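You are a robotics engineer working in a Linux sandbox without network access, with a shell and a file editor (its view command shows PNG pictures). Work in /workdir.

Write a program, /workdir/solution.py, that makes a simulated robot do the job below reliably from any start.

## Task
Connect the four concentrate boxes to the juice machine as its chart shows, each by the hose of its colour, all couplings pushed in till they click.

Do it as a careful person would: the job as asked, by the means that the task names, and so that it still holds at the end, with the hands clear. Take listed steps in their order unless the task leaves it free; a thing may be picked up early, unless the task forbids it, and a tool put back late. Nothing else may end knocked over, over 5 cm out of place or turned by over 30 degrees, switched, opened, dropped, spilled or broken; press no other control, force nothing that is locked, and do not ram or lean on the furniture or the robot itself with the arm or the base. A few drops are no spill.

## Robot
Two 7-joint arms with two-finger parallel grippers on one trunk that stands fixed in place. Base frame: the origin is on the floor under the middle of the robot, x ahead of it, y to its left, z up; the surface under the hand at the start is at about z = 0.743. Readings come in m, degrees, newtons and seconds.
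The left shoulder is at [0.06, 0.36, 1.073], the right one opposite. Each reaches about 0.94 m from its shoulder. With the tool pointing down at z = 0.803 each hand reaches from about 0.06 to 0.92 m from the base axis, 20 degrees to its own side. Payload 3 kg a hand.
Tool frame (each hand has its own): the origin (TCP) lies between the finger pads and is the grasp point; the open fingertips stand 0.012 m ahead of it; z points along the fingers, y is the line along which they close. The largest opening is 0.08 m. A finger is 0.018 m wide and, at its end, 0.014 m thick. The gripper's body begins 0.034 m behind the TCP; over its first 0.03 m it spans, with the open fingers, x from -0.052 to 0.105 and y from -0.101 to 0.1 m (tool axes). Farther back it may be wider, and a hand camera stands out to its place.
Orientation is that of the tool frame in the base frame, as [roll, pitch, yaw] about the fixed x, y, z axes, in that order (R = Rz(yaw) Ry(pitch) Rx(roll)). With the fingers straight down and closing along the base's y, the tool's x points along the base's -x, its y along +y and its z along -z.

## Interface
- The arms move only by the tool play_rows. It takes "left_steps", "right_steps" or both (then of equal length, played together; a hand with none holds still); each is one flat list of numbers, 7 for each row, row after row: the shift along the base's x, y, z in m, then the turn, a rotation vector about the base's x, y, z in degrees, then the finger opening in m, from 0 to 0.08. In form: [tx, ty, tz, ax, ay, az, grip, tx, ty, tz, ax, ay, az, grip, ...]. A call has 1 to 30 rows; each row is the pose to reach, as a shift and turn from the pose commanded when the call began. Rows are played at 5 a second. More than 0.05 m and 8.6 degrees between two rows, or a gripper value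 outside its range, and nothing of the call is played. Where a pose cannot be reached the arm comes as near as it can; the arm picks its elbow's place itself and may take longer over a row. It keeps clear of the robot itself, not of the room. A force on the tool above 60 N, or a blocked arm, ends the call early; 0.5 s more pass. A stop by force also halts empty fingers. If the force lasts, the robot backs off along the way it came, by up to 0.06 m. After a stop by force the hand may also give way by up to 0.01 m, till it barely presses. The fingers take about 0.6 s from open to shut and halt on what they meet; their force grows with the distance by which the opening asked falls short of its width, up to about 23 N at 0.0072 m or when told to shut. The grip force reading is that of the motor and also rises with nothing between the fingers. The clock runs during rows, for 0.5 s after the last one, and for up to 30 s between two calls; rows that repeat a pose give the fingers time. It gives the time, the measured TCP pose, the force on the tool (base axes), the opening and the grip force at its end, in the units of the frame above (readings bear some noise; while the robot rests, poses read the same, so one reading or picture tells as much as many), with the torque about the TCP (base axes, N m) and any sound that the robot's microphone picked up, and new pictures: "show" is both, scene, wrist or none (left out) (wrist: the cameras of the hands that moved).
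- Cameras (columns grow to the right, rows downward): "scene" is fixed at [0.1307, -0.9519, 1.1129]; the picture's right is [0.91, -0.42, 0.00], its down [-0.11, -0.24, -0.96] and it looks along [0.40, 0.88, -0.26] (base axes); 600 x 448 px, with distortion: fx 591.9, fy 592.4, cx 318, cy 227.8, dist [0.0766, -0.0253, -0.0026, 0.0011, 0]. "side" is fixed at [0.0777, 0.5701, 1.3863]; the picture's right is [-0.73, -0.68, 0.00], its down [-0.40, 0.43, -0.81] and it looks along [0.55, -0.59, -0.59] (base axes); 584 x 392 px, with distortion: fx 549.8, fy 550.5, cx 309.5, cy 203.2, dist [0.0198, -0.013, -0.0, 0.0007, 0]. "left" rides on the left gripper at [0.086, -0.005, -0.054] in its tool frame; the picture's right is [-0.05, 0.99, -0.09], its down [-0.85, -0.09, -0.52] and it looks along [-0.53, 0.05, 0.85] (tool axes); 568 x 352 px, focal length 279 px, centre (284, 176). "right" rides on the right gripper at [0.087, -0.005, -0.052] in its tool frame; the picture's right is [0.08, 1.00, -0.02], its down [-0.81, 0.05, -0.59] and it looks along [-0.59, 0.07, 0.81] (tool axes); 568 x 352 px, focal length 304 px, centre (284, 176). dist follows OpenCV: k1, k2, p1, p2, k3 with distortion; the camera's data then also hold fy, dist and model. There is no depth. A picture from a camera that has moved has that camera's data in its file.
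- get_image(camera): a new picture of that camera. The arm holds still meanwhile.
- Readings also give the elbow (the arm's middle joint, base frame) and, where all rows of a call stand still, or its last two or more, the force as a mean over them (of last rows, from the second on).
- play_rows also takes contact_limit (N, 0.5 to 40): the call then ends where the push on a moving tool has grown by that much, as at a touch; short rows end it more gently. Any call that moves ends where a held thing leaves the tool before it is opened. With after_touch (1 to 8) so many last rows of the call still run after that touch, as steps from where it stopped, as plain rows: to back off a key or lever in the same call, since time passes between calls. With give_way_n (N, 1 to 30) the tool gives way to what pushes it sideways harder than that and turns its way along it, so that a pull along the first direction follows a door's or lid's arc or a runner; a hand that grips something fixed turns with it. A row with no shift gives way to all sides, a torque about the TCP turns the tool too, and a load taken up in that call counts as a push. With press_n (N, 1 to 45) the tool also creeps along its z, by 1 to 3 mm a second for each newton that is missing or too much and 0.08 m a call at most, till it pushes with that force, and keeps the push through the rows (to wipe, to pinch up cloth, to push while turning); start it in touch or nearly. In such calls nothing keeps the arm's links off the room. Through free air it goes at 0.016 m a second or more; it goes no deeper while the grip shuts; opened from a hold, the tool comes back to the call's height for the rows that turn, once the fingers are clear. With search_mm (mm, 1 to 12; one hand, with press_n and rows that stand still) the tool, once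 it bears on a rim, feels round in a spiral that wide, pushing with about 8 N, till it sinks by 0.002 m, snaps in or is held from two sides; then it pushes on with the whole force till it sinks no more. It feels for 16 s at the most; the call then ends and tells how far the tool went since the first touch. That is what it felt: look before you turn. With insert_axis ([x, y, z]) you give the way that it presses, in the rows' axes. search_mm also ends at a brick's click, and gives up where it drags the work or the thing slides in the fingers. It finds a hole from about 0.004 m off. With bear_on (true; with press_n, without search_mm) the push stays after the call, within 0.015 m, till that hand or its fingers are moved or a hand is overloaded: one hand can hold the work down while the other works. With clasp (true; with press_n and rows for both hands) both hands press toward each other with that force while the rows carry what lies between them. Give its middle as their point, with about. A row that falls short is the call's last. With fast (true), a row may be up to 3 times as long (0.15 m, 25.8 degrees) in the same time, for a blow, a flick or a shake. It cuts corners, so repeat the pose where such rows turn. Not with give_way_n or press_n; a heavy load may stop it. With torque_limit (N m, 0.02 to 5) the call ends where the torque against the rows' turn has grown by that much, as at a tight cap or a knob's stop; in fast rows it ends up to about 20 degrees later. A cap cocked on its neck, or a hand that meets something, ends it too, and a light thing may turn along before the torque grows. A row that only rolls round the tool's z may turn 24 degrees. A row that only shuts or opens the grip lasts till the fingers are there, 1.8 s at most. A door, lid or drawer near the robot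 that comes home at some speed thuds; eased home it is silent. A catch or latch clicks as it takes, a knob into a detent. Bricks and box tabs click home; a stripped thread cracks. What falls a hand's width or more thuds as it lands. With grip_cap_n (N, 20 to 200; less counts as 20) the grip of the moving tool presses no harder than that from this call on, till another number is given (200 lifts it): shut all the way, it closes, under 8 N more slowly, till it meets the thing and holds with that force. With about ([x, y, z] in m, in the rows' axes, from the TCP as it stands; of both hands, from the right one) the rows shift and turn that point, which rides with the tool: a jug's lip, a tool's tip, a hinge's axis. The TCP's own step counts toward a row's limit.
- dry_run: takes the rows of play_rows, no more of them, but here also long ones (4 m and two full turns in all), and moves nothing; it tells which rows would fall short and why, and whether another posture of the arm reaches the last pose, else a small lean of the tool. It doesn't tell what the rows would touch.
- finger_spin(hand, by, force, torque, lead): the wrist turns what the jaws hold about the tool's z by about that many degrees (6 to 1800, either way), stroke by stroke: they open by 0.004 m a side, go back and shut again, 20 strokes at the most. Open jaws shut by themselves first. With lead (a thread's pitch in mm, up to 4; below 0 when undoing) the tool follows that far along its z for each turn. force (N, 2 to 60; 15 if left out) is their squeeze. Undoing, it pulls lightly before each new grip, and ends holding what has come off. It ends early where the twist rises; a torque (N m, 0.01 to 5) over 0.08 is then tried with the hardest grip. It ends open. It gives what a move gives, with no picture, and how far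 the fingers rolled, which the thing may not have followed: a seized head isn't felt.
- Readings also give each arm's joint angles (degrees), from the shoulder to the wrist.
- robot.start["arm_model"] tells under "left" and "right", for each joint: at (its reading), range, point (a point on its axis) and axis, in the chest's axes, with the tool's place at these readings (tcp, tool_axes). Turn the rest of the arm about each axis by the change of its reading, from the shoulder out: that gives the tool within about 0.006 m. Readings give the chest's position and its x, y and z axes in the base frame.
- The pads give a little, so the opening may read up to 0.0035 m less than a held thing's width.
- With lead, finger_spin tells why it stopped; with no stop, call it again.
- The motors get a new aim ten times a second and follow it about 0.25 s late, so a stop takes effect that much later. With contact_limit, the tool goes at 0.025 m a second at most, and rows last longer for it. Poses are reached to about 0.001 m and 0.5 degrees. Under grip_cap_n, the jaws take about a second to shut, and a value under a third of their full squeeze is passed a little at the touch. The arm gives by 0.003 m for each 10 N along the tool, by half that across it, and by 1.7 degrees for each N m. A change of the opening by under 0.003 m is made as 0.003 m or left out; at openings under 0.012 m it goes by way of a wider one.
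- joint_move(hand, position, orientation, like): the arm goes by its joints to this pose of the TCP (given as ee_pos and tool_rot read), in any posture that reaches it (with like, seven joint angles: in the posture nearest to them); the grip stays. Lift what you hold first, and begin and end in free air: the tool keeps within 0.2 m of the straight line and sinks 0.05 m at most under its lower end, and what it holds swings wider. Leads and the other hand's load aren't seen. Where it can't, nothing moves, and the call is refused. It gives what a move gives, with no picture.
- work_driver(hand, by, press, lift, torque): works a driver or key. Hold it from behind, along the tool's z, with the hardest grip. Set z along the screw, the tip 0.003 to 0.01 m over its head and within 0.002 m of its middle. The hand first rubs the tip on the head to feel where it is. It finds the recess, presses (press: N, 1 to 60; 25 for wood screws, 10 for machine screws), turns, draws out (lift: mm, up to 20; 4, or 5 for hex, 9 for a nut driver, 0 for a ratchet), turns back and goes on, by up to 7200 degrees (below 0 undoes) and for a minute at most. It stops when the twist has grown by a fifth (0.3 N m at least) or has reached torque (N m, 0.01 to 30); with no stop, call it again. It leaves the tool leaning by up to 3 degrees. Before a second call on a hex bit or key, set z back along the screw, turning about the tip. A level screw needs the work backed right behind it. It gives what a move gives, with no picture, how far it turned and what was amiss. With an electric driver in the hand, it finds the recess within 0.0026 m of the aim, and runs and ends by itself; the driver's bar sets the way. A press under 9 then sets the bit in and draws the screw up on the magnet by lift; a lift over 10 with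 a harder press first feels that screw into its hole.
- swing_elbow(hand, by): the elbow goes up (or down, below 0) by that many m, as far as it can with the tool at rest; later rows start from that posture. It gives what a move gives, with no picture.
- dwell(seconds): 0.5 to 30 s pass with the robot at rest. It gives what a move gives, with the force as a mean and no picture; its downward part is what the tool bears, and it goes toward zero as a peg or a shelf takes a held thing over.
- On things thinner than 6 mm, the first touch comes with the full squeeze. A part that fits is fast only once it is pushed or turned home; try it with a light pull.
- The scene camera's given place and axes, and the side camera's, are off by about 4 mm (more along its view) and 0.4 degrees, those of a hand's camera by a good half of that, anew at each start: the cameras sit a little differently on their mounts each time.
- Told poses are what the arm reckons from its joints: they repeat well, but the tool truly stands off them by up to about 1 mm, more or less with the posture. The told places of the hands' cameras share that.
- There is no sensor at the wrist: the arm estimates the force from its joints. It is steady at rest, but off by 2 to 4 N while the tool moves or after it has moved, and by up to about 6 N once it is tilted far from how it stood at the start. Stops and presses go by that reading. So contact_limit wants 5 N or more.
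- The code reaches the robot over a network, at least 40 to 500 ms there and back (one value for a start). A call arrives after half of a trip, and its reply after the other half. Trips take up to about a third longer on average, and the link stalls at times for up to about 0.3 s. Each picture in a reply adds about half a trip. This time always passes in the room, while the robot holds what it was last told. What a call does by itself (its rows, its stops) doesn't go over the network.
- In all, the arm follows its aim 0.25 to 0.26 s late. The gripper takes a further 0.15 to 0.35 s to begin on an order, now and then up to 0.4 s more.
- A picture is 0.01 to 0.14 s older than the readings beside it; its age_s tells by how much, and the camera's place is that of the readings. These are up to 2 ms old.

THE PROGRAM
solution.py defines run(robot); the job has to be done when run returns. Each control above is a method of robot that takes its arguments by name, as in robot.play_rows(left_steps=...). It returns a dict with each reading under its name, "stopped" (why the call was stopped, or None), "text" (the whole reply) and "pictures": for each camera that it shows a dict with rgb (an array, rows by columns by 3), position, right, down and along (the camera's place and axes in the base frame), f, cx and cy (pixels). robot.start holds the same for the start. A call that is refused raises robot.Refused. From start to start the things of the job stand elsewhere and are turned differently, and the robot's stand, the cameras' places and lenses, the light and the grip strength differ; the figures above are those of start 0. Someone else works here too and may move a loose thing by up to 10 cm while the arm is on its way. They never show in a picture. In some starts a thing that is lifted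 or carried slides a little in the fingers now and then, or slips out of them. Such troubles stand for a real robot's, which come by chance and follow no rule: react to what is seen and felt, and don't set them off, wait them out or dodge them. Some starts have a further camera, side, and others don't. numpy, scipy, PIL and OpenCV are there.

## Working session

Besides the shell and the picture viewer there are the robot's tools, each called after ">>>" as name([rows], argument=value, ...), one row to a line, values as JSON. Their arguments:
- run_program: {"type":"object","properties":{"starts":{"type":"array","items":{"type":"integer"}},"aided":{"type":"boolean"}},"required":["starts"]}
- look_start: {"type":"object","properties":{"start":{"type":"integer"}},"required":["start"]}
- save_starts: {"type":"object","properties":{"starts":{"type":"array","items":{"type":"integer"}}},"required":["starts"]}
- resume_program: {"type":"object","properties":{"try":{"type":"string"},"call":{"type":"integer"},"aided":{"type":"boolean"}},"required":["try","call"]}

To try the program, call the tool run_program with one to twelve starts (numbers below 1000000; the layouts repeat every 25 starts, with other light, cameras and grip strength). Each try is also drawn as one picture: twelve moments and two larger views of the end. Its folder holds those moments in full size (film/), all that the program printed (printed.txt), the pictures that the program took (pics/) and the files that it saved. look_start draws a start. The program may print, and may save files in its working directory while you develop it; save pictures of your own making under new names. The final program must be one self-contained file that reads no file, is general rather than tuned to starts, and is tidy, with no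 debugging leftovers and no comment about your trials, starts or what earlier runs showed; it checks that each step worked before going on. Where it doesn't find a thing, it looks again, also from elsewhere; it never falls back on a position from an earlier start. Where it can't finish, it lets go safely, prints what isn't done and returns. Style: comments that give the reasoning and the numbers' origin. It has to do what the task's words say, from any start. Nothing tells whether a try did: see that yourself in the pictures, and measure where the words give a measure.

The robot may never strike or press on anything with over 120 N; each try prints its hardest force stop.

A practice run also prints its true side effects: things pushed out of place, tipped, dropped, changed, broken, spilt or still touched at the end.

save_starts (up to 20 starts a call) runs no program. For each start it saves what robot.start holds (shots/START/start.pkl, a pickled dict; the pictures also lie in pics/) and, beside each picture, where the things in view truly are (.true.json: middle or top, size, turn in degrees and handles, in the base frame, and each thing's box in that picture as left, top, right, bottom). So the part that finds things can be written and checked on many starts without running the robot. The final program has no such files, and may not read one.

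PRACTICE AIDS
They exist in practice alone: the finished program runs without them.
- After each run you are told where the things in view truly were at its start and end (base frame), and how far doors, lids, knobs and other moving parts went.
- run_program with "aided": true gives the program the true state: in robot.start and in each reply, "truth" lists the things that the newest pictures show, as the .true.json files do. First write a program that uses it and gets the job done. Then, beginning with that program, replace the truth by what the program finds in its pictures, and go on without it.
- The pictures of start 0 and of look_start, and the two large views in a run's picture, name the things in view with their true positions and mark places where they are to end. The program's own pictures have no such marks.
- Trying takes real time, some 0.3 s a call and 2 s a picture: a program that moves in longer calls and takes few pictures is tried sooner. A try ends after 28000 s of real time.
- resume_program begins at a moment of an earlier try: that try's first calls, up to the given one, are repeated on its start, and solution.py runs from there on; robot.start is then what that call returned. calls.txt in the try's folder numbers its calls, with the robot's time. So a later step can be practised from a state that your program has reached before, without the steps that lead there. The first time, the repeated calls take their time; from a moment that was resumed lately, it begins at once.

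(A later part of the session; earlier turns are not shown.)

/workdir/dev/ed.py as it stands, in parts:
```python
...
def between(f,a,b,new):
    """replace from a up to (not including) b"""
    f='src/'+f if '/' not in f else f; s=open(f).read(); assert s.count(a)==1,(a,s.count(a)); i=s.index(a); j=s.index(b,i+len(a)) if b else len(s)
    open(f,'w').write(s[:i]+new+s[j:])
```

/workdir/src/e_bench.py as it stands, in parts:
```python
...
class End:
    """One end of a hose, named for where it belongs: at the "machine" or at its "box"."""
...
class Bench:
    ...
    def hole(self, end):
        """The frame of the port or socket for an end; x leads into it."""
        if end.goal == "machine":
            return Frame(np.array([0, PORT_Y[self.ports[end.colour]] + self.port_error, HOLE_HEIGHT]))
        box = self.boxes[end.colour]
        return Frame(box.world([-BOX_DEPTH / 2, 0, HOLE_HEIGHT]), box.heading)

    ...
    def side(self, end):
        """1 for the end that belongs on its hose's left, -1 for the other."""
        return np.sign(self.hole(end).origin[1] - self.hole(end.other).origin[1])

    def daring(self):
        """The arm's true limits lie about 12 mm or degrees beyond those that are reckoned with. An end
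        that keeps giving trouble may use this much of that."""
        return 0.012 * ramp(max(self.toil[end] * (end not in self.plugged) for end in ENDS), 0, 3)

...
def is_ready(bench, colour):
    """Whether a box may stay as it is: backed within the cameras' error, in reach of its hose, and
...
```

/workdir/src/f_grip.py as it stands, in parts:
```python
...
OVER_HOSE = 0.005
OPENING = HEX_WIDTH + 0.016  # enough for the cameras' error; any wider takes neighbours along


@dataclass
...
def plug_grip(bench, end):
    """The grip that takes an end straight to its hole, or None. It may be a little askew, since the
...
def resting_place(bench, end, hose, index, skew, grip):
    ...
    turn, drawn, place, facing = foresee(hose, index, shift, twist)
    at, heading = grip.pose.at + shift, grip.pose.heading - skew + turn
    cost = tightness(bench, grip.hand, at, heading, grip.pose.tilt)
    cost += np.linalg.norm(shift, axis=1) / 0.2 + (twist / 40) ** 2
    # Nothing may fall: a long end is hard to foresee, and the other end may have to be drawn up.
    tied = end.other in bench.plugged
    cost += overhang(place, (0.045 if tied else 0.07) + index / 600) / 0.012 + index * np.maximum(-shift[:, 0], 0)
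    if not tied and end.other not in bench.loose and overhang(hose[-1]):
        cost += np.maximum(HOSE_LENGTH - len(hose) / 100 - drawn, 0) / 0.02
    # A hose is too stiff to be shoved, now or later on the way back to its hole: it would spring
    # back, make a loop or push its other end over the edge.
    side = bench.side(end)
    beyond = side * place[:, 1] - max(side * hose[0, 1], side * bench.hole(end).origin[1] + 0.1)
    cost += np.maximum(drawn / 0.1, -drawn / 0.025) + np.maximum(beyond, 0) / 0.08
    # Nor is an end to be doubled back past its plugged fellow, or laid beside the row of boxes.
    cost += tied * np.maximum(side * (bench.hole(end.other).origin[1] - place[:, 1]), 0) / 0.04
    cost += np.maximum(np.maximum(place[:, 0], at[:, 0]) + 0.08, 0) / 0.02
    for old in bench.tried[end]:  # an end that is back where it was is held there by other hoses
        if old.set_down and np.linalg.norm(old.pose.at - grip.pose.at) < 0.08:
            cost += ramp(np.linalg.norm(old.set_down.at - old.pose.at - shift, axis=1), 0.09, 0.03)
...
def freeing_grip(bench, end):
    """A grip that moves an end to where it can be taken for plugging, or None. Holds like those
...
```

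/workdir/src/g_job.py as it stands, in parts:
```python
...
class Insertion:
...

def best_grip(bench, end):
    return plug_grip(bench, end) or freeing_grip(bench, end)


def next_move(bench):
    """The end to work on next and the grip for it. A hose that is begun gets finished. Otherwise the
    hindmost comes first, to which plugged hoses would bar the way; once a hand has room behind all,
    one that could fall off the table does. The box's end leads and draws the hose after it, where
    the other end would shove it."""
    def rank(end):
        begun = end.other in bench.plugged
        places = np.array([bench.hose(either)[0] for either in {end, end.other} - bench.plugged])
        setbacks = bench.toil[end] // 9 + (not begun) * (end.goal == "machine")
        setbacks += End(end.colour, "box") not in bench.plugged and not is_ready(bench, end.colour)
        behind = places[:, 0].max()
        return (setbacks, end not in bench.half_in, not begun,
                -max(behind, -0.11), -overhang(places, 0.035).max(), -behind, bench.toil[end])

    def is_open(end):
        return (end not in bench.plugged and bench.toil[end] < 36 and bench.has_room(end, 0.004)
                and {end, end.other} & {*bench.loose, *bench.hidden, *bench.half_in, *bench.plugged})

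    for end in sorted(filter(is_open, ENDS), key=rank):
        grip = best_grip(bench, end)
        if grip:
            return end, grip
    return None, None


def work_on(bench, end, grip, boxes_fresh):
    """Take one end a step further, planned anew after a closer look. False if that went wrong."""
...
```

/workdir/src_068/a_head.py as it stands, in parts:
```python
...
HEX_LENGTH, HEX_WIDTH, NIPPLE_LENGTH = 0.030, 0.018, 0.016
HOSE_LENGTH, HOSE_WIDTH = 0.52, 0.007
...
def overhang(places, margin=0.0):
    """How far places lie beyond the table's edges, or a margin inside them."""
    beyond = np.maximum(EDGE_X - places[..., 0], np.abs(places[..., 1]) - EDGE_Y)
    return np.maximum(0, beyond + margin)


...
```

View /workdir/view/a.png

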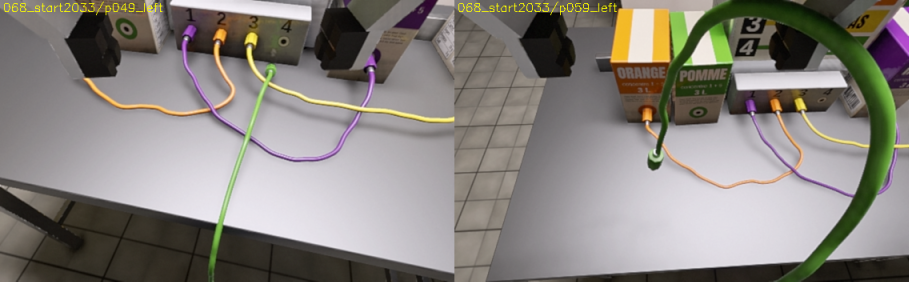

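```bash
cd /workdir && cat > /tmp/e.py <<'EOF'
import sys; sys.path.insert(0,'dev'); from ed import *
between('src/g_job.py', "def best_grip(bench, end):", "    def is_open(end):",
'''def best_grip(bench, end):
    return (not bench.is_waiting(end) and plug_grip(bench, end)) or freeing_grip(bench, end)


def leading_end(bench, colour):
    """The end to begin a loose hose with. Plugging the machine's end would shove the hose, unless the
    other end first draws it out toward the box; that also fetches it up from over the table's edge."""
    end = End(colour, "box")
    hose = bench.hose(end)
    slack = np.linalg.norm(hose[0] - bench.hole(end.other).origin) < DRAWN_OUT - 0.06
    hanging = end in bench.loose and end.other not in bench.loose and overhang(hose[-1])
    return end if bench.is_waiting(end) and (slack or hanging) else end.other


def next_move(bench):
    """The end to work on next and the grip for it. All hoses go to the machine first: then they can't
    fall, and it is bolted down, whereas a plugged box suffers every tug on its hose. The hindmost comes
    first, to which the others would bar the way; once a hand has room behind all, one near the edge does.
    The boxes follow side by side, first the outer one, whose hose then runs straight and out of the way."""
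    def rank(end):
        setbacks = bench.toil[end] // 9
        if end.goal == "box" and end.other in bench.plugged:
            setbacks += 1 + (not is_ready(bench, end.colour))
            return setbacks, end not in bench.half_in, -bench.side(end), -abs(bench.hole(end).origin[1])
        setbacks += end not in bench.half_in and end != leading_end(bench, end.colour)
        places = np.array([bench.hose(either)[0] for either in {end, end.other} - bench.plugged])
        behind = places[:, 0].max()
        return setbacks, end not in bench.half_in, -max(behind, -0.11), -overhang(places, 0.035).max(), -behind

''')
sub('src/e_bench.py',
'''    def daring(self):
''',
'''    def is_waiting(self, end):
        """Whether a box's end still leaves it to the other one to be plugged first."""
        return end.goal == "box" and not {end, end.other} & (self.plugged | self.half_in) and self.toil[end] < 3

    def daring(self):
''')
sub('src/f_grip.py',
'''OPENING = HEX_WIDTH + 0.016  # enough for the cameras' error; any wider takes neighbours along
''',
'''OPENING = HEX_WIDTH + 0.016  # enough for the cameras' error; any wider takes neighbours along
DRAWN_OUT = 0.46  # how far from a port its hose reaches with one easy bend
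''',
'''        cost += np.maximum(HOSE_LENGTH - len(hose) / 100 - drawn, 0) / 0.02
''',
'''        cost += np.maximum(HOSE_LENGTH - len(hose) / 100 - drawn, 0) / 0.02
    if bench.is_waiting(end):
        cost += np.maximum(DRAWN_OUT - np.linalg.norm(place - bench.hole(end.other).origin, axis=1), 0) / 0.02
''')
EOF
python /tmp/e.py; dev/build.sh; python dev/mock.py 052_start723 260 | tail -1; cat dev/mock.py | head -30; grep -E '^(NEXT|GRIP)' log.txt /tmp/log.txt 2>/dev/null | head
```

```text
1787 solution.py
ok, cut off
# smoke test of solution.py: a robot that obeys exactly and shows the nearest stored picture
import sys,os,glob,pickle,runpy,numpy as np
from scipy.spatial.transform import Rotation as R
d='/workdir/runs/'+(sys.argv[1] if len(sys.argv)>1 else '019_start305'); N=int(sys.argv[2]) if len(sys.argv)>2 else 150
P=[(f.split('_')[-1][:-4],pickle.load(open(f,'rb'))['pic']) for f in sorted(glob.glob(d+'/p*.pkl'))]
class Done(BaseException): pass
class Robot:
    class Refused(Exception): pass
    def __init__(s): s.start=pickle.load(open('/workdir/shots/0/start.pkl','rb')); s.s=dict(s.start); s.i=0; s.n=0; s.rng=np.random.default_rng(0)
    def play_rows(s,**k):
        s.n+=1
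        if s.n>N: raise Done
        s.s=dict(s.s,stopped=None,text='')
        for h in('left','right'):
            if h+'_steps' in k:
                A=np.reshape(k[h+'_steps'],(-1,7)); r=A[-1]; assert len(A)<=30 and np.isfinite(A).all() and (0<=A[:,6]).all() and (A[:,6]<=.08).all()
                B=np.vstack([np.zeros(7),A]); assert np.linalg.norm(np.diff(B[:,:3],axis=0),axis=1).max()<=.05; Q=R.from_rotvec(B[:,3:6],degrees=True); assert np.degrees((Q[1:]*Q[:-1].inv()).magnitude()).max()<8.6
                s.s[h+'_ee_pos']=list(s.s[h+'_ee_pos']+r[:3]); s.s[h+'_tool_rot']=list((R.from_rotvec(r[3:6],degrees=True)*R.from_euler('xyz',s.s[h+'_tool_rot'],degrees=True)).as_euler('xyz',degrees=True)); s.s[h+'_finger_gap']=max(r[6],.017)
        import json; json.dumps(k)
        if 'press_n' in k and s.rng.random()<.25: s.s['text']='heard: snap'
        return s.s
    def joint_move(s,**k): return s.s
    def swing_elbow(s,**k): return s.s
    def get_image(s,camera):
        at=R.from_euler('xyz',s.s[camera+'_tool_rot'],degrees=True); pos=at.apply([.086,-.005,-.053])+s.s[camera+'_ee_pos']; al=at.apply([-.55,0,.83])
        s.i=j=min((j for j in range(len(P)) if P[j][0]==camera),key=lambda j:np.linalg.norm(P[j][1]['position']-pos)+.3*np.linalg.norm(P[j][1]['along']-al)+.002*abs(j-s.i-2))
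        return dict(s.s,pictures={camera:P[j][1]})
os.makedirs('/tmp/mock',exist_ok=True); os.chdir('/tmp/mock')
try: runpy.run_path('/workdir/solution.py')['run'](Robot()); print('returned')
except Done: print('ok, cut off')
```

```bash
cd /workdir && grep -E '^(NEXT)' /tmp/mock/log.txt | head -5; rm -rf src_069; cp -r src src_069
```

```text
NEXT orange/machine right (-0.070 -0.120 0.0148 h0 t12) rake -> (-0.120 -0.120 0.0148 h0 t12)
NEXT orange/box left (-0.048 0.361 0.0565 h2 t30)
NEXT orange/machine right (-0.037 0.029 0.0565 h0 t30)
NEXT orange/machine right (-0.037 0.029 0.0565 h0 t30)
NEXT orange/machine right (-0.037 0.029 0.0565 h0 t30)
```

>>> run_program(starts=[2034,2037,2039,2040,2042,2044,2045,2047,2050,2051,2058,2061])

```text
start 2034: the program ran to its end; ended at 1277 s after 389 calls; force stops 0; side effects: none; picture: runs/069_start2034/film.png
truly, at the start (base frame, m): orange hose middle [0.56, -0.064, 0.752]; orange coupling middle [0.576, 0.22, 0.755], turned 173.0 degrees; orange coupling middle [0.522, -0.347, 0.755], turned -101.0 degrees; green hose middle [0.418, -0.021, 0.75]; green coupling middle [0.44, 0.251, 0.755], turned 175.0 degrees; green coupling middle [0.384, -0.294, 0.755], turned -178.0 degrees; purple hose middle [0.54, -0.198, 0.752]; purple coupling middle [0.543, 0.088, 0.755], turned 33.0 degrees; purple coupling middle [0.536, -0.483, 0.755], turned -175.0 degrees; yellow hose middle [0.414, -0.112, 0.753]; yellow coupling middle [0.484, 0.155, 0.755], turned -121.0 degrees; yellow coupling middle [0.463, -0.383, 0.755], turned -164.0 degrees; apple concentrate box middle [0.735, 0.123, 0.841], turned -80.0 degrees; grape concentrate box middle [0.7, -0.326, 0.841], turned -109.0 degrees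; pineapple concentrate box middle [0.702, -0.508, 0.841], turned -92.0 degrees; orange concentrate box middle [0.76, 0.313, 0.841], turned -100.0 degrees
truly, at the end (base frame, m): orange hose middle [0.612, 0.097, 0.766]; orange coupling middle [0.707, 0.314, 0.795], turned -59.0 degrees; orange coupling middle [0.689, -0.068, 0.795], turned 105.0 degrees; green hose middle [0.61, -0.014, 0.78]; green coupling middle [0.699, 0.13, 0.796], turned -98.0 degrees; green coupling middle [0.679, -0.183, 0.795], turned -103.0 degrees; purple hose middle [0.578, -0.134, 0.782]; purple coupling middle [0.694, -0.009, 0.795], turned -35.0 degrees; purple coupling middle [0.667, -0.333, 0.795], turned 87.0 degrees; yellow hose middle [0.555, -0.311, 0.768]; yellow coupling middle [0.684, -0.125, 0.795], turned -58.0 degrees; yellow coupling middle [0.652, -0.502, 0.796], turned -139.0 degrees

start 2037: the program ran to its end; ended at 1251 s after 375 calls; force stops 0; side effects: none; picture: runs/069_start2037/film.png
truly, at the start (base frame, m): orange hose middle [0.583, 0.021, 0.742]; orange coupling middle [0.59, 0.302, 0.746], turned 177.0 degrees; orange coupling middle [0.535, -0.261, 0.746], turned 17.0 degrees; green hose middle [0.425, -0.138, 0.743]; green coupling middle [0.453, 0.139, 0.747], turned -84.0 degrees; green coupling middle [0.369, -0.415, 0.746], turned 171.0 degrees; purple hose middle [0.646, -0.151, 0.742]; purple coupling middle [0.661, 0.123, 0.746], turned 179.0 degrees; purple coupling middle [0.542, -0.414, 0.746], turned 116.0 degrees; yellow hose middle [0.483, -0.056, 0.746]; yellow coupling middle [0.487, 0.221, 0.746], turned -33.0 degrees; yellow coupling middle [0.599, -0.296, 0.753], turned -24.0 degrees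; grape concentrate box middle [0.726, -0.343, 0.832], turned -92.0 degrees; apple concentrate box middle [0.766, 0.183, 0.832], turned -88.0 degrees; pineapple concentrate box middle [0.678, -0.489, 0.832], turned -78.0 degrees; orange concentrate box middle [0.753, 0.357, 0.832], turned -108.0 degrees
truly, at the end (base frame, m): orange hose middle [0.596, 0.173, 0.76]; orange coupling middle [0.724, 0.356, 0.787], turned 92.0 degrees; orange coupling middle [0.692, -0.021, 0.787], turned -125.0 degrees; green hose middle [0.571, 0.036, 0.761]; green coupling middle [0.711, 0.198, 0.787], turned 109.0 degrees; green coupling middle [0.683, -0.137, 0.787], turned -112.0 degrees; purple hose middle [0.57, -0.148, 0.758]; purple coupling middle [0.697, 0.037, 0.787], turned -55.0 degrees; purple coupling middle [0.666, -0.346, 0.786], turned -164.0 degrees; yellow hose middle [0.562, -0.274, 0.76]; yellow coupling middle [0.688, -0.079, 0.787], turned 70.0 degrees; yellow coupling middle [0.652, -0.476, 0.787], turned 22.0 degrees

start 2039: the program ran to its end; ended at 1506 s after 425 calls; force stops 0; side effects: none; picture: runs/069_start2039/film.png
truly, at the start (base frame, m): orange hose middle [0.57, -0.006, 0.74]; orange coupling middle [0.525, 0.277, 0.742], turned 26.0 degrees; orange coupling middle [0.604, -0.289, 0.743], turned -97.0 degrees; green hose middle [0.422, -0.215, 0.74]; green coupling middle [0.402, 0.069, 0.742], turned 7.0 degrees; green coupling middle [0.501, -0.486, 0.742], turned -160.0 degrees; purple hose middle [0.601, -0.186, 0.738]; purple coupling middle [0.624, 0.092, 0.742], turned -168.0 degrees; purple coupling middle [0.611, -0.458, 0.742], turned -159.0 degrees; yellow hose middle [0.423, -0.033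, 0.74]; yellow coupling middle [0.439, 0.245, 0.742], turned -160.0 degrees; yellow coupling middle [0.475, -0.293, 0.742], turned -148.0 degrees; apple concentrate box middle [0.722, 0.143, 0.828], turned -76.0 degrees; orange concentrate box middle [0.703, 0.389, 0.828], turned -64.0 degrees; grape concentrate box middle [0.721, -0.323, 0.828], turned -108.0 degrees; pineapple concentrate box middle [0.717, -0.486, 0.828], turned -120.0 degrees
truly, at the end (base frame, m): orange hose middle [0.565, 0.145, 0.756]; orange coupling middle [0.681, 0.338, 0.783], turned -19.0 degrees; orange coupling middle [0.671, -0.048, 0.783], turned -131.0 degrees; green hose middle [0.586, -0.051, 0.774]; green coupling middle [0.676, 0.157, 0.783], turned -84.0 degrees; green coupling middle [0.668, -0.165, 0.783], turned -141.0 degrees; purple hose middle [0.547, -0.163, 0.754]; purple coupling middle [0.672, 0.009, 0.783], turned -36.0 degrees; purple coupling middle [0.665, -0.336, 0.783], turned 175.0 degrees; yellow hose middle [0.562, -0.297, 0.764]; yellow coupling middle [0.668, -0.107, 0.783], turned 86.0 degrees; yellow coupling middle [0.66, -0.516, 0.783], turned -169.0 degrees

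start 2040: the program ran to its end; ended at 2083 s after 645 calls; force stops 0; side effects: none; picture: runs/069_start2040/film.png
truly, at the start (base frame, m): orange hose middle [0.672, -0.027, 0.756]; orange coupling middle [0.671, 0.252, 0.759], turned -61.0 degrees; orange coupling middle [0.739, -0.305, 0.759], turned 20.0 degrees; green hose middle [0.473, 0.009, 0.753]; green coupling middle [0.503, 0.266, 0.759], turned -150.0 degrees; green coupling middle [0.584, -0.246, 0.759], turned 109.0 degrees; purple hose middle [0.616, -0.121, 0.754]; purple coupling middle [0.578, 0.159, 0.759], turned 1.0 degrees; purple coupling middle [0.724, -0.383, 0.759], turned 172.0 degrees; yellow hose middle [0.677, -0.091, 0.756]; yellow coupling middle [0.749, 0.168, 0.759], turned -173.0 degrees; yellow coupling middle [0.616, -0.349, 0.759], turned 2.0 degrees; grape concentrate box middle [0.853, -0.245, 0.845], turned -77.0 degrees; apple concentrate box middle [0.842, 0.225, 0.845], turned -69.0 degrees
truly, at the end (base frame, m): orange hose middle [0.647, 0.17, 0.775]; orange coupling middle [0.755, 0.366, 0.799], turned -86.0 degrees; orange coupling middle [0.775, 0.001, 0.799], turned -87.0 degrees; green hose middle [0.649, 0.044, 0.774]; green coupling middle [0.761, 0.231, 0.8], turned 74.0 degrees; green coupling middle [0.783, -0.115, 0.799], turned 171.0 degrees; purple hose middle [0.646, -0.107, 0.77]; purple coupling middle [0.773, 0.059, 0.799], turned 48.0 degrees; purple coupling middle [0.773, -0.257, 0.799], turned 131.0 degrees; yellow hose middle [0.693, -0.284, 0.782]; yellow coupling middle [0.779, -0.057, 0.8], turned -86.0 degrees; yellow coupling middle [0.802, -0.489, 0.799], turned -93.0 degrees

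start 2042: the program ran to its end; ended at 1602 s after 495 calls; force stops 0; side effects: none; picture: runs/069_start2042/film.png
truly, at the start (base frame, m): orange hose middle [0.692, 0.07, 0.738]; orange coupling middle [0.684, 0.356, 0.743], turned 131.0 degrees; orange coupling middle [0.744, -0.21, 0.743], turned 159.0 degrees; green hose middle [0.61, -0.212, 0.738]; green coupling middle [0.529, 0.063, 0.743], turned 73.0 degrees; green coupling middle [0.69, -0.487, 0.743], turned 179.0 degrees; purple hose middle [0.651, -0.112, 0.741]; purple coupling middle [0.621, 0.17, 0.743], turned -174.0 degrees; purple coupling middle [0.734, -0.379, 0.743], turned 4.0 degrees; yellow hose middle [0.609, -0.05, 0.738]; yellow coupling middle [0.527, 0.225, 0.743], turned 103.0 degrees; yellow coupling middle [0.697, -0.322, 0.743], turned -174.0 degrees; apple concentrate box middle [0.798, 0.166, 0.829], turned -67.0 degrees; orange concentrate box middle [0.823, 0.376, 0.829], turned -83.0 degrees; grape concentrate box middle [0.861, -0.287, 0.829], turned -90.0 degrees; pineapple concentrate box middle [0.876, -0.477, 0.829], turned -84.0 degrees
truly, at the end (base frame, m): orange hose middle [0.651, 0.156, 0.756]; orange coupling middle [0.736, 0.366, 0.784], turned 21.0 degrees; orange coupling middle [0.781, -0.02, 0.784], turned -149.0 degrees; green hose middle [0.646, -0.01, 0.756]; green coupling middle [0.758, 0.167, 0.784], turned 33.0 degrees; green coupling middle [0.793, -0.136, 0.784], turned 150.0 degrees; purple hose middle [0.668, -0.144, 0.756]; purple coupling middle [0.775, 0.037, 0.784], turned 42.0 degrees; purple coupling middle [0.81, -0.29, 0.784], turned -20.0 degrees; yellow hose middle [0.704, -0.295, 0.769];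 yellow coupling middle [0.787, -0.078, 0.783], turned 95.0 degrees; yellow coupling middle [0.83, -0.487, 0.784], turned 97.0 degrees

start 2044: the program ran to its end; ended at 2151 s after 609 calls; force stops 0; side effects: none; picture: runs/069_start2044/film.png
truly, at the start (base frame, m): orange hose middle [0.679, 0.078, 0.752]; orange coupling middle [0.605, 0.348, 0.756], turned -164.0 degrees; orange coupling middle [0.667, -0.202, 0.756], turned 2.0 degrees; green hose middle [0.468, -0.012, 0.752]; green coupling middle [0.453, 0.274, 0.756], turned 91.0 degrees; green coupling middle [0.467, -0.299, 0.756], turned 127.0 degrees; purple hose middle [0.601, -0.082, 0.752]; purple coupling middle [0.643, 0.2, 0.756], turned 65.0 degrees; purple coupling middle [0.58, -0.364, 0.756], turned 174.0 degrees; yellow hose middle [0.576, -0.033, 0.752]; yellow coupling middle [0.591, 0.243, 0.756], turned 170.0 degrees; yellow coupling middle [0.499, -0.305, 0.756], turned 154.0 degrees; apple concentrate box middle [0.789, 0.185, 0.842], turned -111.0 degrees; orange concentrate box middle [0.824, 0.376, 0.842], turned -48.0 degrees; grape concentrate box middle [0.793, -0.34, 0.842], turned -94.0 degrees; pineapple concentrate box middle [0.745, -0.507, 0.842], turned -124.0 degrees
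truly, at the end (base frame, m): orange hose middle [0.627, 0.136, 0.771]; orange coupling middle [0.754, 0.322, 0.797], turned 7.0 degrees; orange coupling middle [0.732, -0.028, 0.797], turned 87.0 degrees; green hose middle [0.622, 0.019, 0.779]; green coupling middle [0.737, 0.202, 0.797], turned -105.0 degrees; green coupling middle [0.724, -0.144, 0.797], turned 169.0 degrees; purple hose middle [0.614, -0.122, 0.781]; purple coupling middle [0.735, 0.03, 0.797], turned 4.0 degrees; purple coupling middle [0.711, -0.336, 0.797], turned -108.0 degrees; yellow hose middle [0.627, -0.306, 0.78]; yellow coupling middle [0.728, -0.086, 0.797], turned -48.0 degrees; yellow coupling middle [0.701, -0.53, 0.797], turned 177.0 degrees

start 2045: the program ran to its end; ended at 1180 s after 339 calls; force stops 3, the hardest at 76 N; side effects: none; picture: runs/069_start2045/film.png
truly, at the start (base frame, m): orange hose middle [0.679, 0.198, 0.743]; orange coupling middle [0.666, 0.483, 0.746], turned 178.0 degrees; orange coupling middle [0.725, -0.079, 0.746], turned -71.0 degrees; green hose middle [0.535, 0.13, 0.744]; green coupling middle [0.444, 0.395, 0.746], turned -83.0 degrees; green coupling middle [0.553, -0.139, 0.746], turned -28.0 degrees; purple hose middle [0.675, -0.02, 0.743]; purple coupling middle [0.614, 0.255, 0.746], turned -68.0 degrees; purple coupling middle [0.721, -0.299, 0.746], turned 67.0 degrees; yellow hose middle [0.587, 0.048, 0.743]; yellow coupling middle [0.474, 0.31, 0.746], turned 114.0 degrees; yellow coupling middle [0.669, -0.225, 0.746], turned 156.0 degrees; grape concentrate box middle [0.867, -0.082, 0.832], turned -99.0 degrees; apple concentrate box middle [0.781, 0.36, 0.832], turned -57.0 degrees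; pineapple concentrate box middle [0.912, -0.302, 0.832], turned -73.0 degrees
truly, at the end (base frame, m): orange hose middle [0.656, 0.357, 0.762]; orange coupling middle [0.727, 0.583, 0.786], turned -23.0 degrees; orange coupling middle [0.776, 0.16, 0.787], turned -139.0 degrees; green hose middle [0.691, 0.142, 0.773]; green coupling middle [0.75, 0.372, 0.787], turned -78.0 degrees; green coupling middle [0.791, 0.045, 0.787], turned -76.0 degrees; purple hose middle [0.661, 0.043, 0.759]; purple coupling middle [0.77, 0.218, 0.786], turned -2.0 degrees; purple coupling middle [0.808, -0.097, 0.787], turned -32.0 degrees; yellow hose middle [0.717, -0.087, 0.764]; yellow coupling middle [0.784, 0.103, 0.786], turned -83.0 degrees; yellow coupling middle [0.833, -0.304, 0.786], turned -83.0 degrees

start 2047: the program ran to its end; ended at 1169 s after 348 calls; force stops 0; side effects: none; picture: runs/069_start2047/film.png
truly, at the start (base frame, m): orange hose middle [0.61, -0.135, 0.747]; orange coupling middle [0.63, 0.146, 0.752], turned -175.0 degrees; orange coupling middle [0.577, -0.417, 0.752], turned 165.0 degrees; green hose middle [0.428, -0.143, 0.747]; green coupling middle [0.46, 0.137, 0.752], turned -172.0 degrees; green coupling middle [0.43, -0.42, 0.752], turned -167.0 degrees; purple hose middle [0.527, -0.17, 0.749]; purple coupling middle [0.501, 0.115, 0.752], turned -83.0 degrees; purple coupling middle [0.541, -0.456, 0.752], turned 114.0 degrees; yellow hose middle [0.515, 0.016, 0.747]; yellow coupling middle [0.561, 0.299, 0.752], turned 145.0 degrees; yellow coupling middle [0.48, -0.268, 0.752], turned 158.0 degrees; grape concentrate box middle [0.718, -0.288, 0.838], turned -97.0 degrees; apple concentrate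 box middle [0.767, 0.178, 0.838], turned -85.0 degrees; orange concentrate box middle [0.698, 0.341, 0.838], turned -117.0 degrees; pineapple concentrate box middle [0.738, -0.509, 0.838], turned -92.0 degrees
truly, at the end (base frame, m): orange hose middle [0.593, 0.078, 0.78]; orange coupling middle [0.674, 0.299, 0.793], turned 50.0 degrees; orange coupling middle [0.684, -0.021, 0.793], turned 146.0 degrees; green hose middle [0.551, -0.001, 0.767]; green coupling middle [0.676, 0.168, 0.793], turned 110.0 degrees; green coupling middle [0.687, -0.137, 0.793], turned 174.0 degrees; purple hose middle [0.557, -0.14, 0.765]; purple coupling middle [0.682, 0.037, 0.793], turned 66.0 degrees; purple coupling middle [0.68, -0.303, 0.793], turned 39.0 degrees; yellow hose middle [0.611, -0.276, 0.775]; yellow coupling middle [0.685, -0.079, 0.793], turned 90.0 degrees; yellow coupling middle [0.698, -0.509, 0.793], turned 145.0 degrees

start 2050: the program ran to its end; ended at 1587 s after 496 calls; force stops 1, the hardest at 64 N; side effects: none; picture: runs/069_start2050/film.png
truly, at the start (base frame, m): orange hose middle [0.599, -0.037, 0.75]; orange coupling middle [0.549, 0.245, 0.752], turned -5.0 degrees; orange coupling middle [0.664, -0.316, 0.752], turned 153.0 degrees; green hose middle [0.581, -0.024, 0.75]; green coupling middle [0.525, 0.256, 0.752], turned 179.0 degrees; green coupling middle [0.679, -0.29, 0.753], turned -63.0 degrees; purple hose middle [0.574, -0.129, 0.747]; purple coupling middle [0.569, 0.156, 0.752], turned 156.0 degrees; purple coupling middle [0.591, -0.412, 0.752], turned 177.0 degrees; yellow hose middle [0.501, -0.23, 0.747]; yellow coupling middle [0.531, 0.053, 0.752], turned 143.0 degrees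; yellow coupling middle [0.53, -0.509, 0.752], turned -172.0 degrees; apple concentrate box middle [0.732, 0.131, 0.838], turned -83.0 degrees; orange concentrate box middle [0.746, 0.329, 0.838], turned -46.0 degrees; grape concentrate box middle [0.778, -0.325, 0.838], turned -93.0 degrees
truly, at the end (base frame, m): orange hose middle [0.594, 0.146, 0.772]; orange coupling middle [0.673, 0.375, 0.792], turned -82.0 degrees; orange coupling middle [0.711, -0.056, 0.793], turned -85.0 degrees; green hose middle [0.592, 0.002, 0.766]; green coupling middle [0.675, 0.129, 0.793], turned 91.0 degrees; green coupling middle [0.72, -0.172, 0.793], turned 168.0 degrees; purple hose middle [0.599, -0.183, 0.763]; purple coupling middle [0.705, 0.001, 0.792], turned 4.0 degrees; purple coupling middle [0.735, -0.344, 0.792], turned -157.0 degrees; yellow hose middle [0.629, -0.328, 0.764]; yellow coupling middle [0.716, -0.114, 0.793], turned 0.0 degrees; yellow coupling middle [0.749, -0.517, 0.793], turned -158.0 degrees

start 2051: the program ran to its end; ended at 1451 s after 435 calls; force stops 0; side effects: none; picture: runs/069_start2051/film.png
truly, at the start (base frame, m): orange hose middle [0.636, -0.131, 0.739]; orange coupling middle [0.619, 0.155, 0.744], turned 160.0 degrees; orange coupling middle [0.626, -0.417, 0.744], turned 110.0 degrees; green hose middle [0.487, -0.179, 0.742]; green coupling middle [0.451, 0.102, 0.744], turned 176.0 degrees; green coupling middle [0.447, -0.458, 0.744], turned -20.0 degrees; purple hose middle [0.644, -0.129, 0.742]; purple coupling middle [0.55, 0.127, 0.744], turned 4.0 degrees; purple coupling middle [0.584, -0.381, 0.744], turned -134.0 degrees; yellow hose middle [0.527, -0.068, 0.739];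 yellow coupling middle [0.521, 0.213, 0.744], turned -31.0 degrees; yellow coupling middle [0.456, -0.341, 0.744], turned 142.0 degrees; apple concentrate box middle [0.773, 0.094, 0.83], turned -80.0 degrees; grape concentrate box middle [0.751, -0.346, 0.83], turned -96.0 degrees; orange concentrate box middle [0.785, 0.311, 0.83], turned -55.0 degrees; pineapple concentrate box middle [0.72, -0.512, 0.83], turned -57.0 degrees
truly, at the end (base frame, m): orange hose middle [0.602, 0.083, 0.757]; orange coupling middle [0.744, 0.239, 0.785], turned 43.0 degrees; orange coupling middle [0.713, -0.085, 0.784], turned -140.0 degrees; green hose middle [0.581, -0.043, 0.764]; green coupling middle [0.728, 0.103, 0.785], turned 89.0 degrees; green coupling middle [0.702, -0.2, 0.784], turned 85.0 degrees; purple hose middle [0.562, -0.173, 0.757]; purple coupling middle [0.718, -0.027, 0.784], turned -83.0 degrees; purple coupling middle [0.664, -0.336, 0.785], turned -14.0 degrees; yellow hose middle [0.562, -0.283, 0.759]; yellow coupling middle [0.707, -0.142, 0.784], turned 85.0 degrees; yellow coupling middle [0.679, -0.443, 0.784], turned 85.0 degrees

start 2058: the program ran to its end; ended at 1863 s after 550 calls; force stops 0; side effects: ju apple a on the floor; ju apple b on the floor; picture: runs/069_start2058/film.png
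truly, at the start (base frame, m): orange hose middle [0.581, 0.082, 0.746]; orange coupling middle [0.548, 0.365, 0.749], turned 10.0 degrees; orange coupling middle [0.665, -0.19, 0.749], turned -175.0 degrees; green hose middle [0.419, -0.081, 0.745]; green coupling middle [0.476, 0.194, 0.749], turned -113.0 degrees; green coupling middle [0.467, -0.351, 0.749], turned -166.0 degrees; purple hose middle [0.588, -0.04, 0.746]; purple coupling middle [0.525, 0.236, 0.749], turned 41.0 degrees; purple coupling middle [0.664, -0.312, 0.749], turned -162.0 degrees; yellow hose middle [0.453, -0.016, 0.744]; yellow coupling middle [0.441, 0.268, 0.749], turned 178.0 degrees; yellow coupling middle [0.524, -0.284, 0.749], turned -159.0 degrees; grape concentrate box middle [0.76, -0.205, 0.835], turned -81.0 degrees; pineapple concentrate box middle [0.737, -0.433, 0.835], turned -165.0 degrees; apple concentrate box middle [0.767, 0.237, 0.835], turned -85.0 degrees; orange concentrate box middle [0.726, 0.445, 0.835], turned -144.0 degrees
truly, at the end (base frame, m): orange hose middle [0.614, 0.266, 0.762]; orange coupling middle [0.695, 0.486, 0.789], turned 4.0 degrees; orange coupling middle [0.712, 0.051, 0.789], turned -162.0 degrees; green hose middle [0.393, -0.157, 0.004]; green coupling middle [0.526, 0.022, 0.009], turned 169.0 degrees; green coupling middle [0.164, -0.112, 0.01], turned -47.0 degrees; purple hose middle [0.578, -0.059, 0.763]; purple coupling middle [0.71, 0.109, 0.789], turned -16.0 degrees; purple coupling middle [0.704, -0.205, 0.79], turned -89.0 degrees; yellow hose middle [0.611, -0.207, 0.762]; yellow coupling middle [0.715, -0.007, 0.789], turned -6.0 degrees; yellow coupling middle [0.73, -0.39, 0.79], turned -36.0 degrees
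Stopped: no further coupling can be found and reached.
Not done: the green hose isn't connected to the machine.
Not done: the green hose isn't connected to the box.

start 2061: the program ran to its end; ended at 1092 s after 314 calls; force stops 0; side effects: none; picture: runs/069_start2061/film.png
truly, at the start (base frame, m): orange hose middle [0.648, 0.016, 0.75]; orange coupling middle [0.619, 0.301, 0.755], turned 168.0 degrees; orange coupling middle [0.697, -0.265, 0.755], turned 170.0 degrees; green hose middle [0.471, -0.145, 0.75]; green coupling middle [0.542, 0.122, 0.755], turned -30.0 degrees; green coupling middle [0.527, -0.408, 0.755], turned -151.0 degrees; purple hose middle [0.603, -0.113, 0.75]; purple coupling middle [0.609, 0.173, 0.755], turned 45.0 degrees; purple coupling middle [0.626, -0.398, 0.755], turned 83.0 degrees; yellow hose middle [0.564, 0.034, 0.75]; yellow coupling middle [0.52, 0.315, 0.755], turned 178.0 degrees; yellow coupling middle [0.597, -0.25, 0.755], turned -178.0 degrees; pineapple concentrate box middle [0.825, -0.446, 0.841], turned -81.0 degrees; grape concentrate box middle [0.848, -0.239, 0.841], turned -90.0 degrees; apple concentrate box middle [0.804, 0.18, 0.841], turned -72.0 degrees; orange concentrate box middle [0.787, 0.34, 0.841], turned -95.0 degrees
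truly, at the end (base frame, m): orange hose middle [0.68, 0.121, 0.781]; orange coupling middle [0.77, 0.341, 0.795], turned -88.0 degrees; orange coupling middle [0.774, 0.006, 0.795], turned -143.0 degrees; green hose middle [0.638, 0.062, 0.772]; green coupling middle [0.75, 0.189, 0.795], turned -18.0 degrees; green coupling middle [0.777, -0.11, 0.796], turned -104.0 degrees; purple hose middle [0.635, -0.097, 0.767]; purple coupling middle [0.773, 0.064, 0.795], turned -4.0 degrees; purple coupling middle [0.757, -0.24, 0.795], turned 174.0 degrees; yellow hose middle [0.69, -0.22, 0.772]; yellow coupling middle [0.776, -0.051, 0.796], turned 48.0 degrees; yellow coupling middle [0.78, -0.446, 0.795], turned -135.0 degrees
```

```bash
cd /workdir && dev/sum.sh 069 | sed -E 's/ real .*//; s/^P[^|]*//'
```

```text
== runs/069_start2034
| c72 gm L + | c94 pm R raised4 + | c116 ob Lfree | c133 om L raised5 - - - - - - - regrip NONE! | c172 om R raised6 + | c195 yb Rfree | c212 ym R raised4 + | c235 ob L + | c259 gb R + | c283 yb R elbow reach294! | c307 pb Rrake | c323 pb Rfree | c340 pb Rfree | c357 pb R elbow reach368! +
== runs/069_start2037
| c50 pm Lrake | c66 yb Rfree | c83 gb Rfree | c100 pm R raised5 - - + | c125 ob Lfree | c144 om L raised5 - - + | c168 yb Rfree | c185 gb Lfree | c202 ym R raised5 - - + | c226 gm L raised5 - - + | c250 ob L - - + | c276 gb L - + | c301 yb R - - + | c327 pb Rrake | c343 pb R raised4 - - +
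== runs/069_start2039
| c70 pm Lrake | c86 pm Lfree | c103 pm R - - + | c127 ob Lfree | c144 om L - - + | c168 gb Lfree | c185 gm L TAKE! | c202 gm Rfree | c219 yb Lrake | c235 gm L + | c257 yb Rfree | c274 ym R raised5 - + | c297 ob L - - + | c323 gb R raised5 - - + | c350 yb R elbow - + | c377 pb Rrake | c393 pb R raised5 - - +
== runs/069_start2040
| c50 yb Rfree | c67 ob Lrake | c83 ob Lfree | c100 ym Rfree | c117 pm R raised5 + | c139 om R raised6 - - - - - regrip NONE! | c177 om R - - - + | c201 ym R raised4 - - - regrip NONE! | c237 gm R raised5 + | c258 ob L - - - - - - - regrip NONE! | c299 ob L + | c322 gb L + | c347 yb Rfree | c363 ym GONE! | c371 ym GONE! | c379 ym GONE! | c387 ym GONE! | c395 ym GONE! | c403 yb Rfree | c420 yb R + | c444 pb R elbow reach455! - - - - - regrip NONE! Pp | c493 pb R - - - - - - - - regrip NONE! | c534 pb R - - - - - - - regrip NONE! | c574 ym R raised5 elbow reach582! - - + | c598 pb R - - - - - - regrip +
== runs/069_start2042
| c42 ob Lrake | c58 om Rrake | c74 om Rrake | c90 pm R + | c112 om R raised5 - - - + | c137 yb Rfree | c154 gb Lfree TAKE! | c171 gm R + | c193 ym Lfree TAKE! | c210 ym Rfree TAKE! | c227 ym Rfree | c244 yb Rfree | c261 ym Lfree | c278 yb Rfree | c294 ym Lfree | c311 ob L - - + | c336 gb L raised5 + | c361 ym Rfree TAKE! | c378 ym Rfree TAKE! | c395 ym Rfree TAKE! | c412 yb R elbow reach423! - - + | c439 pb R + | c462 ym R raised5 - - - - +
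== runs/069_start2044
| c66 om Rrake | c82 om Rrake | c98 gm Rfree | c114 gm R elbow reach123! - - - + | c140 om Rfree | c157 pm Rfree | c174 ob Lfree | c191 om L - - - + | c216 pm R raised5 - - - + | c241 yb Rfree | c258 ym R TAKE! | c275 ym Rfree TAKE! | c292 ym Lfree | c311 ym R raised5 - - - + | c336 ob L - - - + | c363 gb Lfree | c380 gb L - - - - - - - - - regrip - - - - NONE! Pg | c443 gb L raised5 - - - - - - - regrip NONE! Pg Pg | c502 gb Lfree | c519 gb L - - - - - + | c548 yb R - - - - + | c576 pb R - - - +
== runs/069_start2045
| c63 ob Lfree | c82 gm L - - + | c106 om L TAKE! | c123 om Lfree | c140 ym L raised5 - - - - + | c167 pm L raised5 - + | c191 om L - + | c214 ob L - + | c239 gb Lfree | c256 gb L - - + | c282 yb R raised5 - - - + | c309 pb R +
== runs/069_start2047
| c47 ob Lrake | c63 ob Lfree | c80 om R + | c103 yb Rfree | c120 pm Lfree | c137 pm R - + | c160 ym R - + | c184 gb Lfree | c201 gm L raised5 - + | c225 ob Rfree | c242 ob L - + | c266 gb R - + | c291 yb R elbow reach302! - + | c317 pb R - +
== runs/069_start2050
| c66 gm Rrake | c82 gm Rrake | c99 pm R raised5 - - - + | c124 ob Lfree | c141 gm L raised6 - - - - - - - - - regrip NONE! half {green/machine} | c189 gm R - - - - - + | c213 ob Lfree | c230 om R raised5 - - - - NONE! | c261 ym R raised6 - - - - - - + | c289 om R raised7 NONE! | c314 om R raised6 NONE! | c338 gb L raised5 - - - - - - OVER357! - regrip - + | c382 om R raised4 - - - - + | c407 ob L elbow reach418! - - + | c434 yb R - - - - + | c462 pb R - - - - +
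== runs/069_start2051
| c64 ob Lfree | c82 pb Rrake | c99 pb Rrake | c115 om Lfree | c132 om L + | c154 pb Rfree | c171 pm R raised5 + | c194 yb Rfree | c211 gb Lfree | c228 gm R + | c251 ym R raised5 - - - - - - - - regrip NONE! | c291 ym Rfree | c309 ym R - + | c332 ob L + | c356 gb L + | c381 yb R + | c405 pb R +
== runs/069_start2058
| c71 ob Lfree | c88 pm R raised5 - + | c111 om R - + | c134 yb Rfree | c152 gb Lfree | c169 gm L raised5 elbow reach178! - + | c193 ym R - + | c217 ob L elbow reach228! - + | c243 gb Rfree | c261 gm R raised5 - + | c284 gb Lfree | c302 gm R raised4 - - - + | c327 gb Lfree | c345 gm R raised4 - - - + | c370 gb Lfree | c388 gm R raised4 - - + | c412 gb Lfree | c430 gb Lfree slip445! | c449 yb R elbow - - - + | c478 pb R - - + | c504 none Pp | c518 none | c524 none | c530 none | c536 none | c542 none | c548 none
== runs/069_start2061
| c44 ob Lfree | c62 om L - - - + | c87 pm R raised5 - - - + | c113 yb Rfree | c130 ym R raised5 - - - - + | c156 gb Lfree | c173 gm R - - - + | c199 ob L elbow reach210! - - + | c227 gb L - - - + | c254 yb R - - - + | c281 pb R - - - +
```

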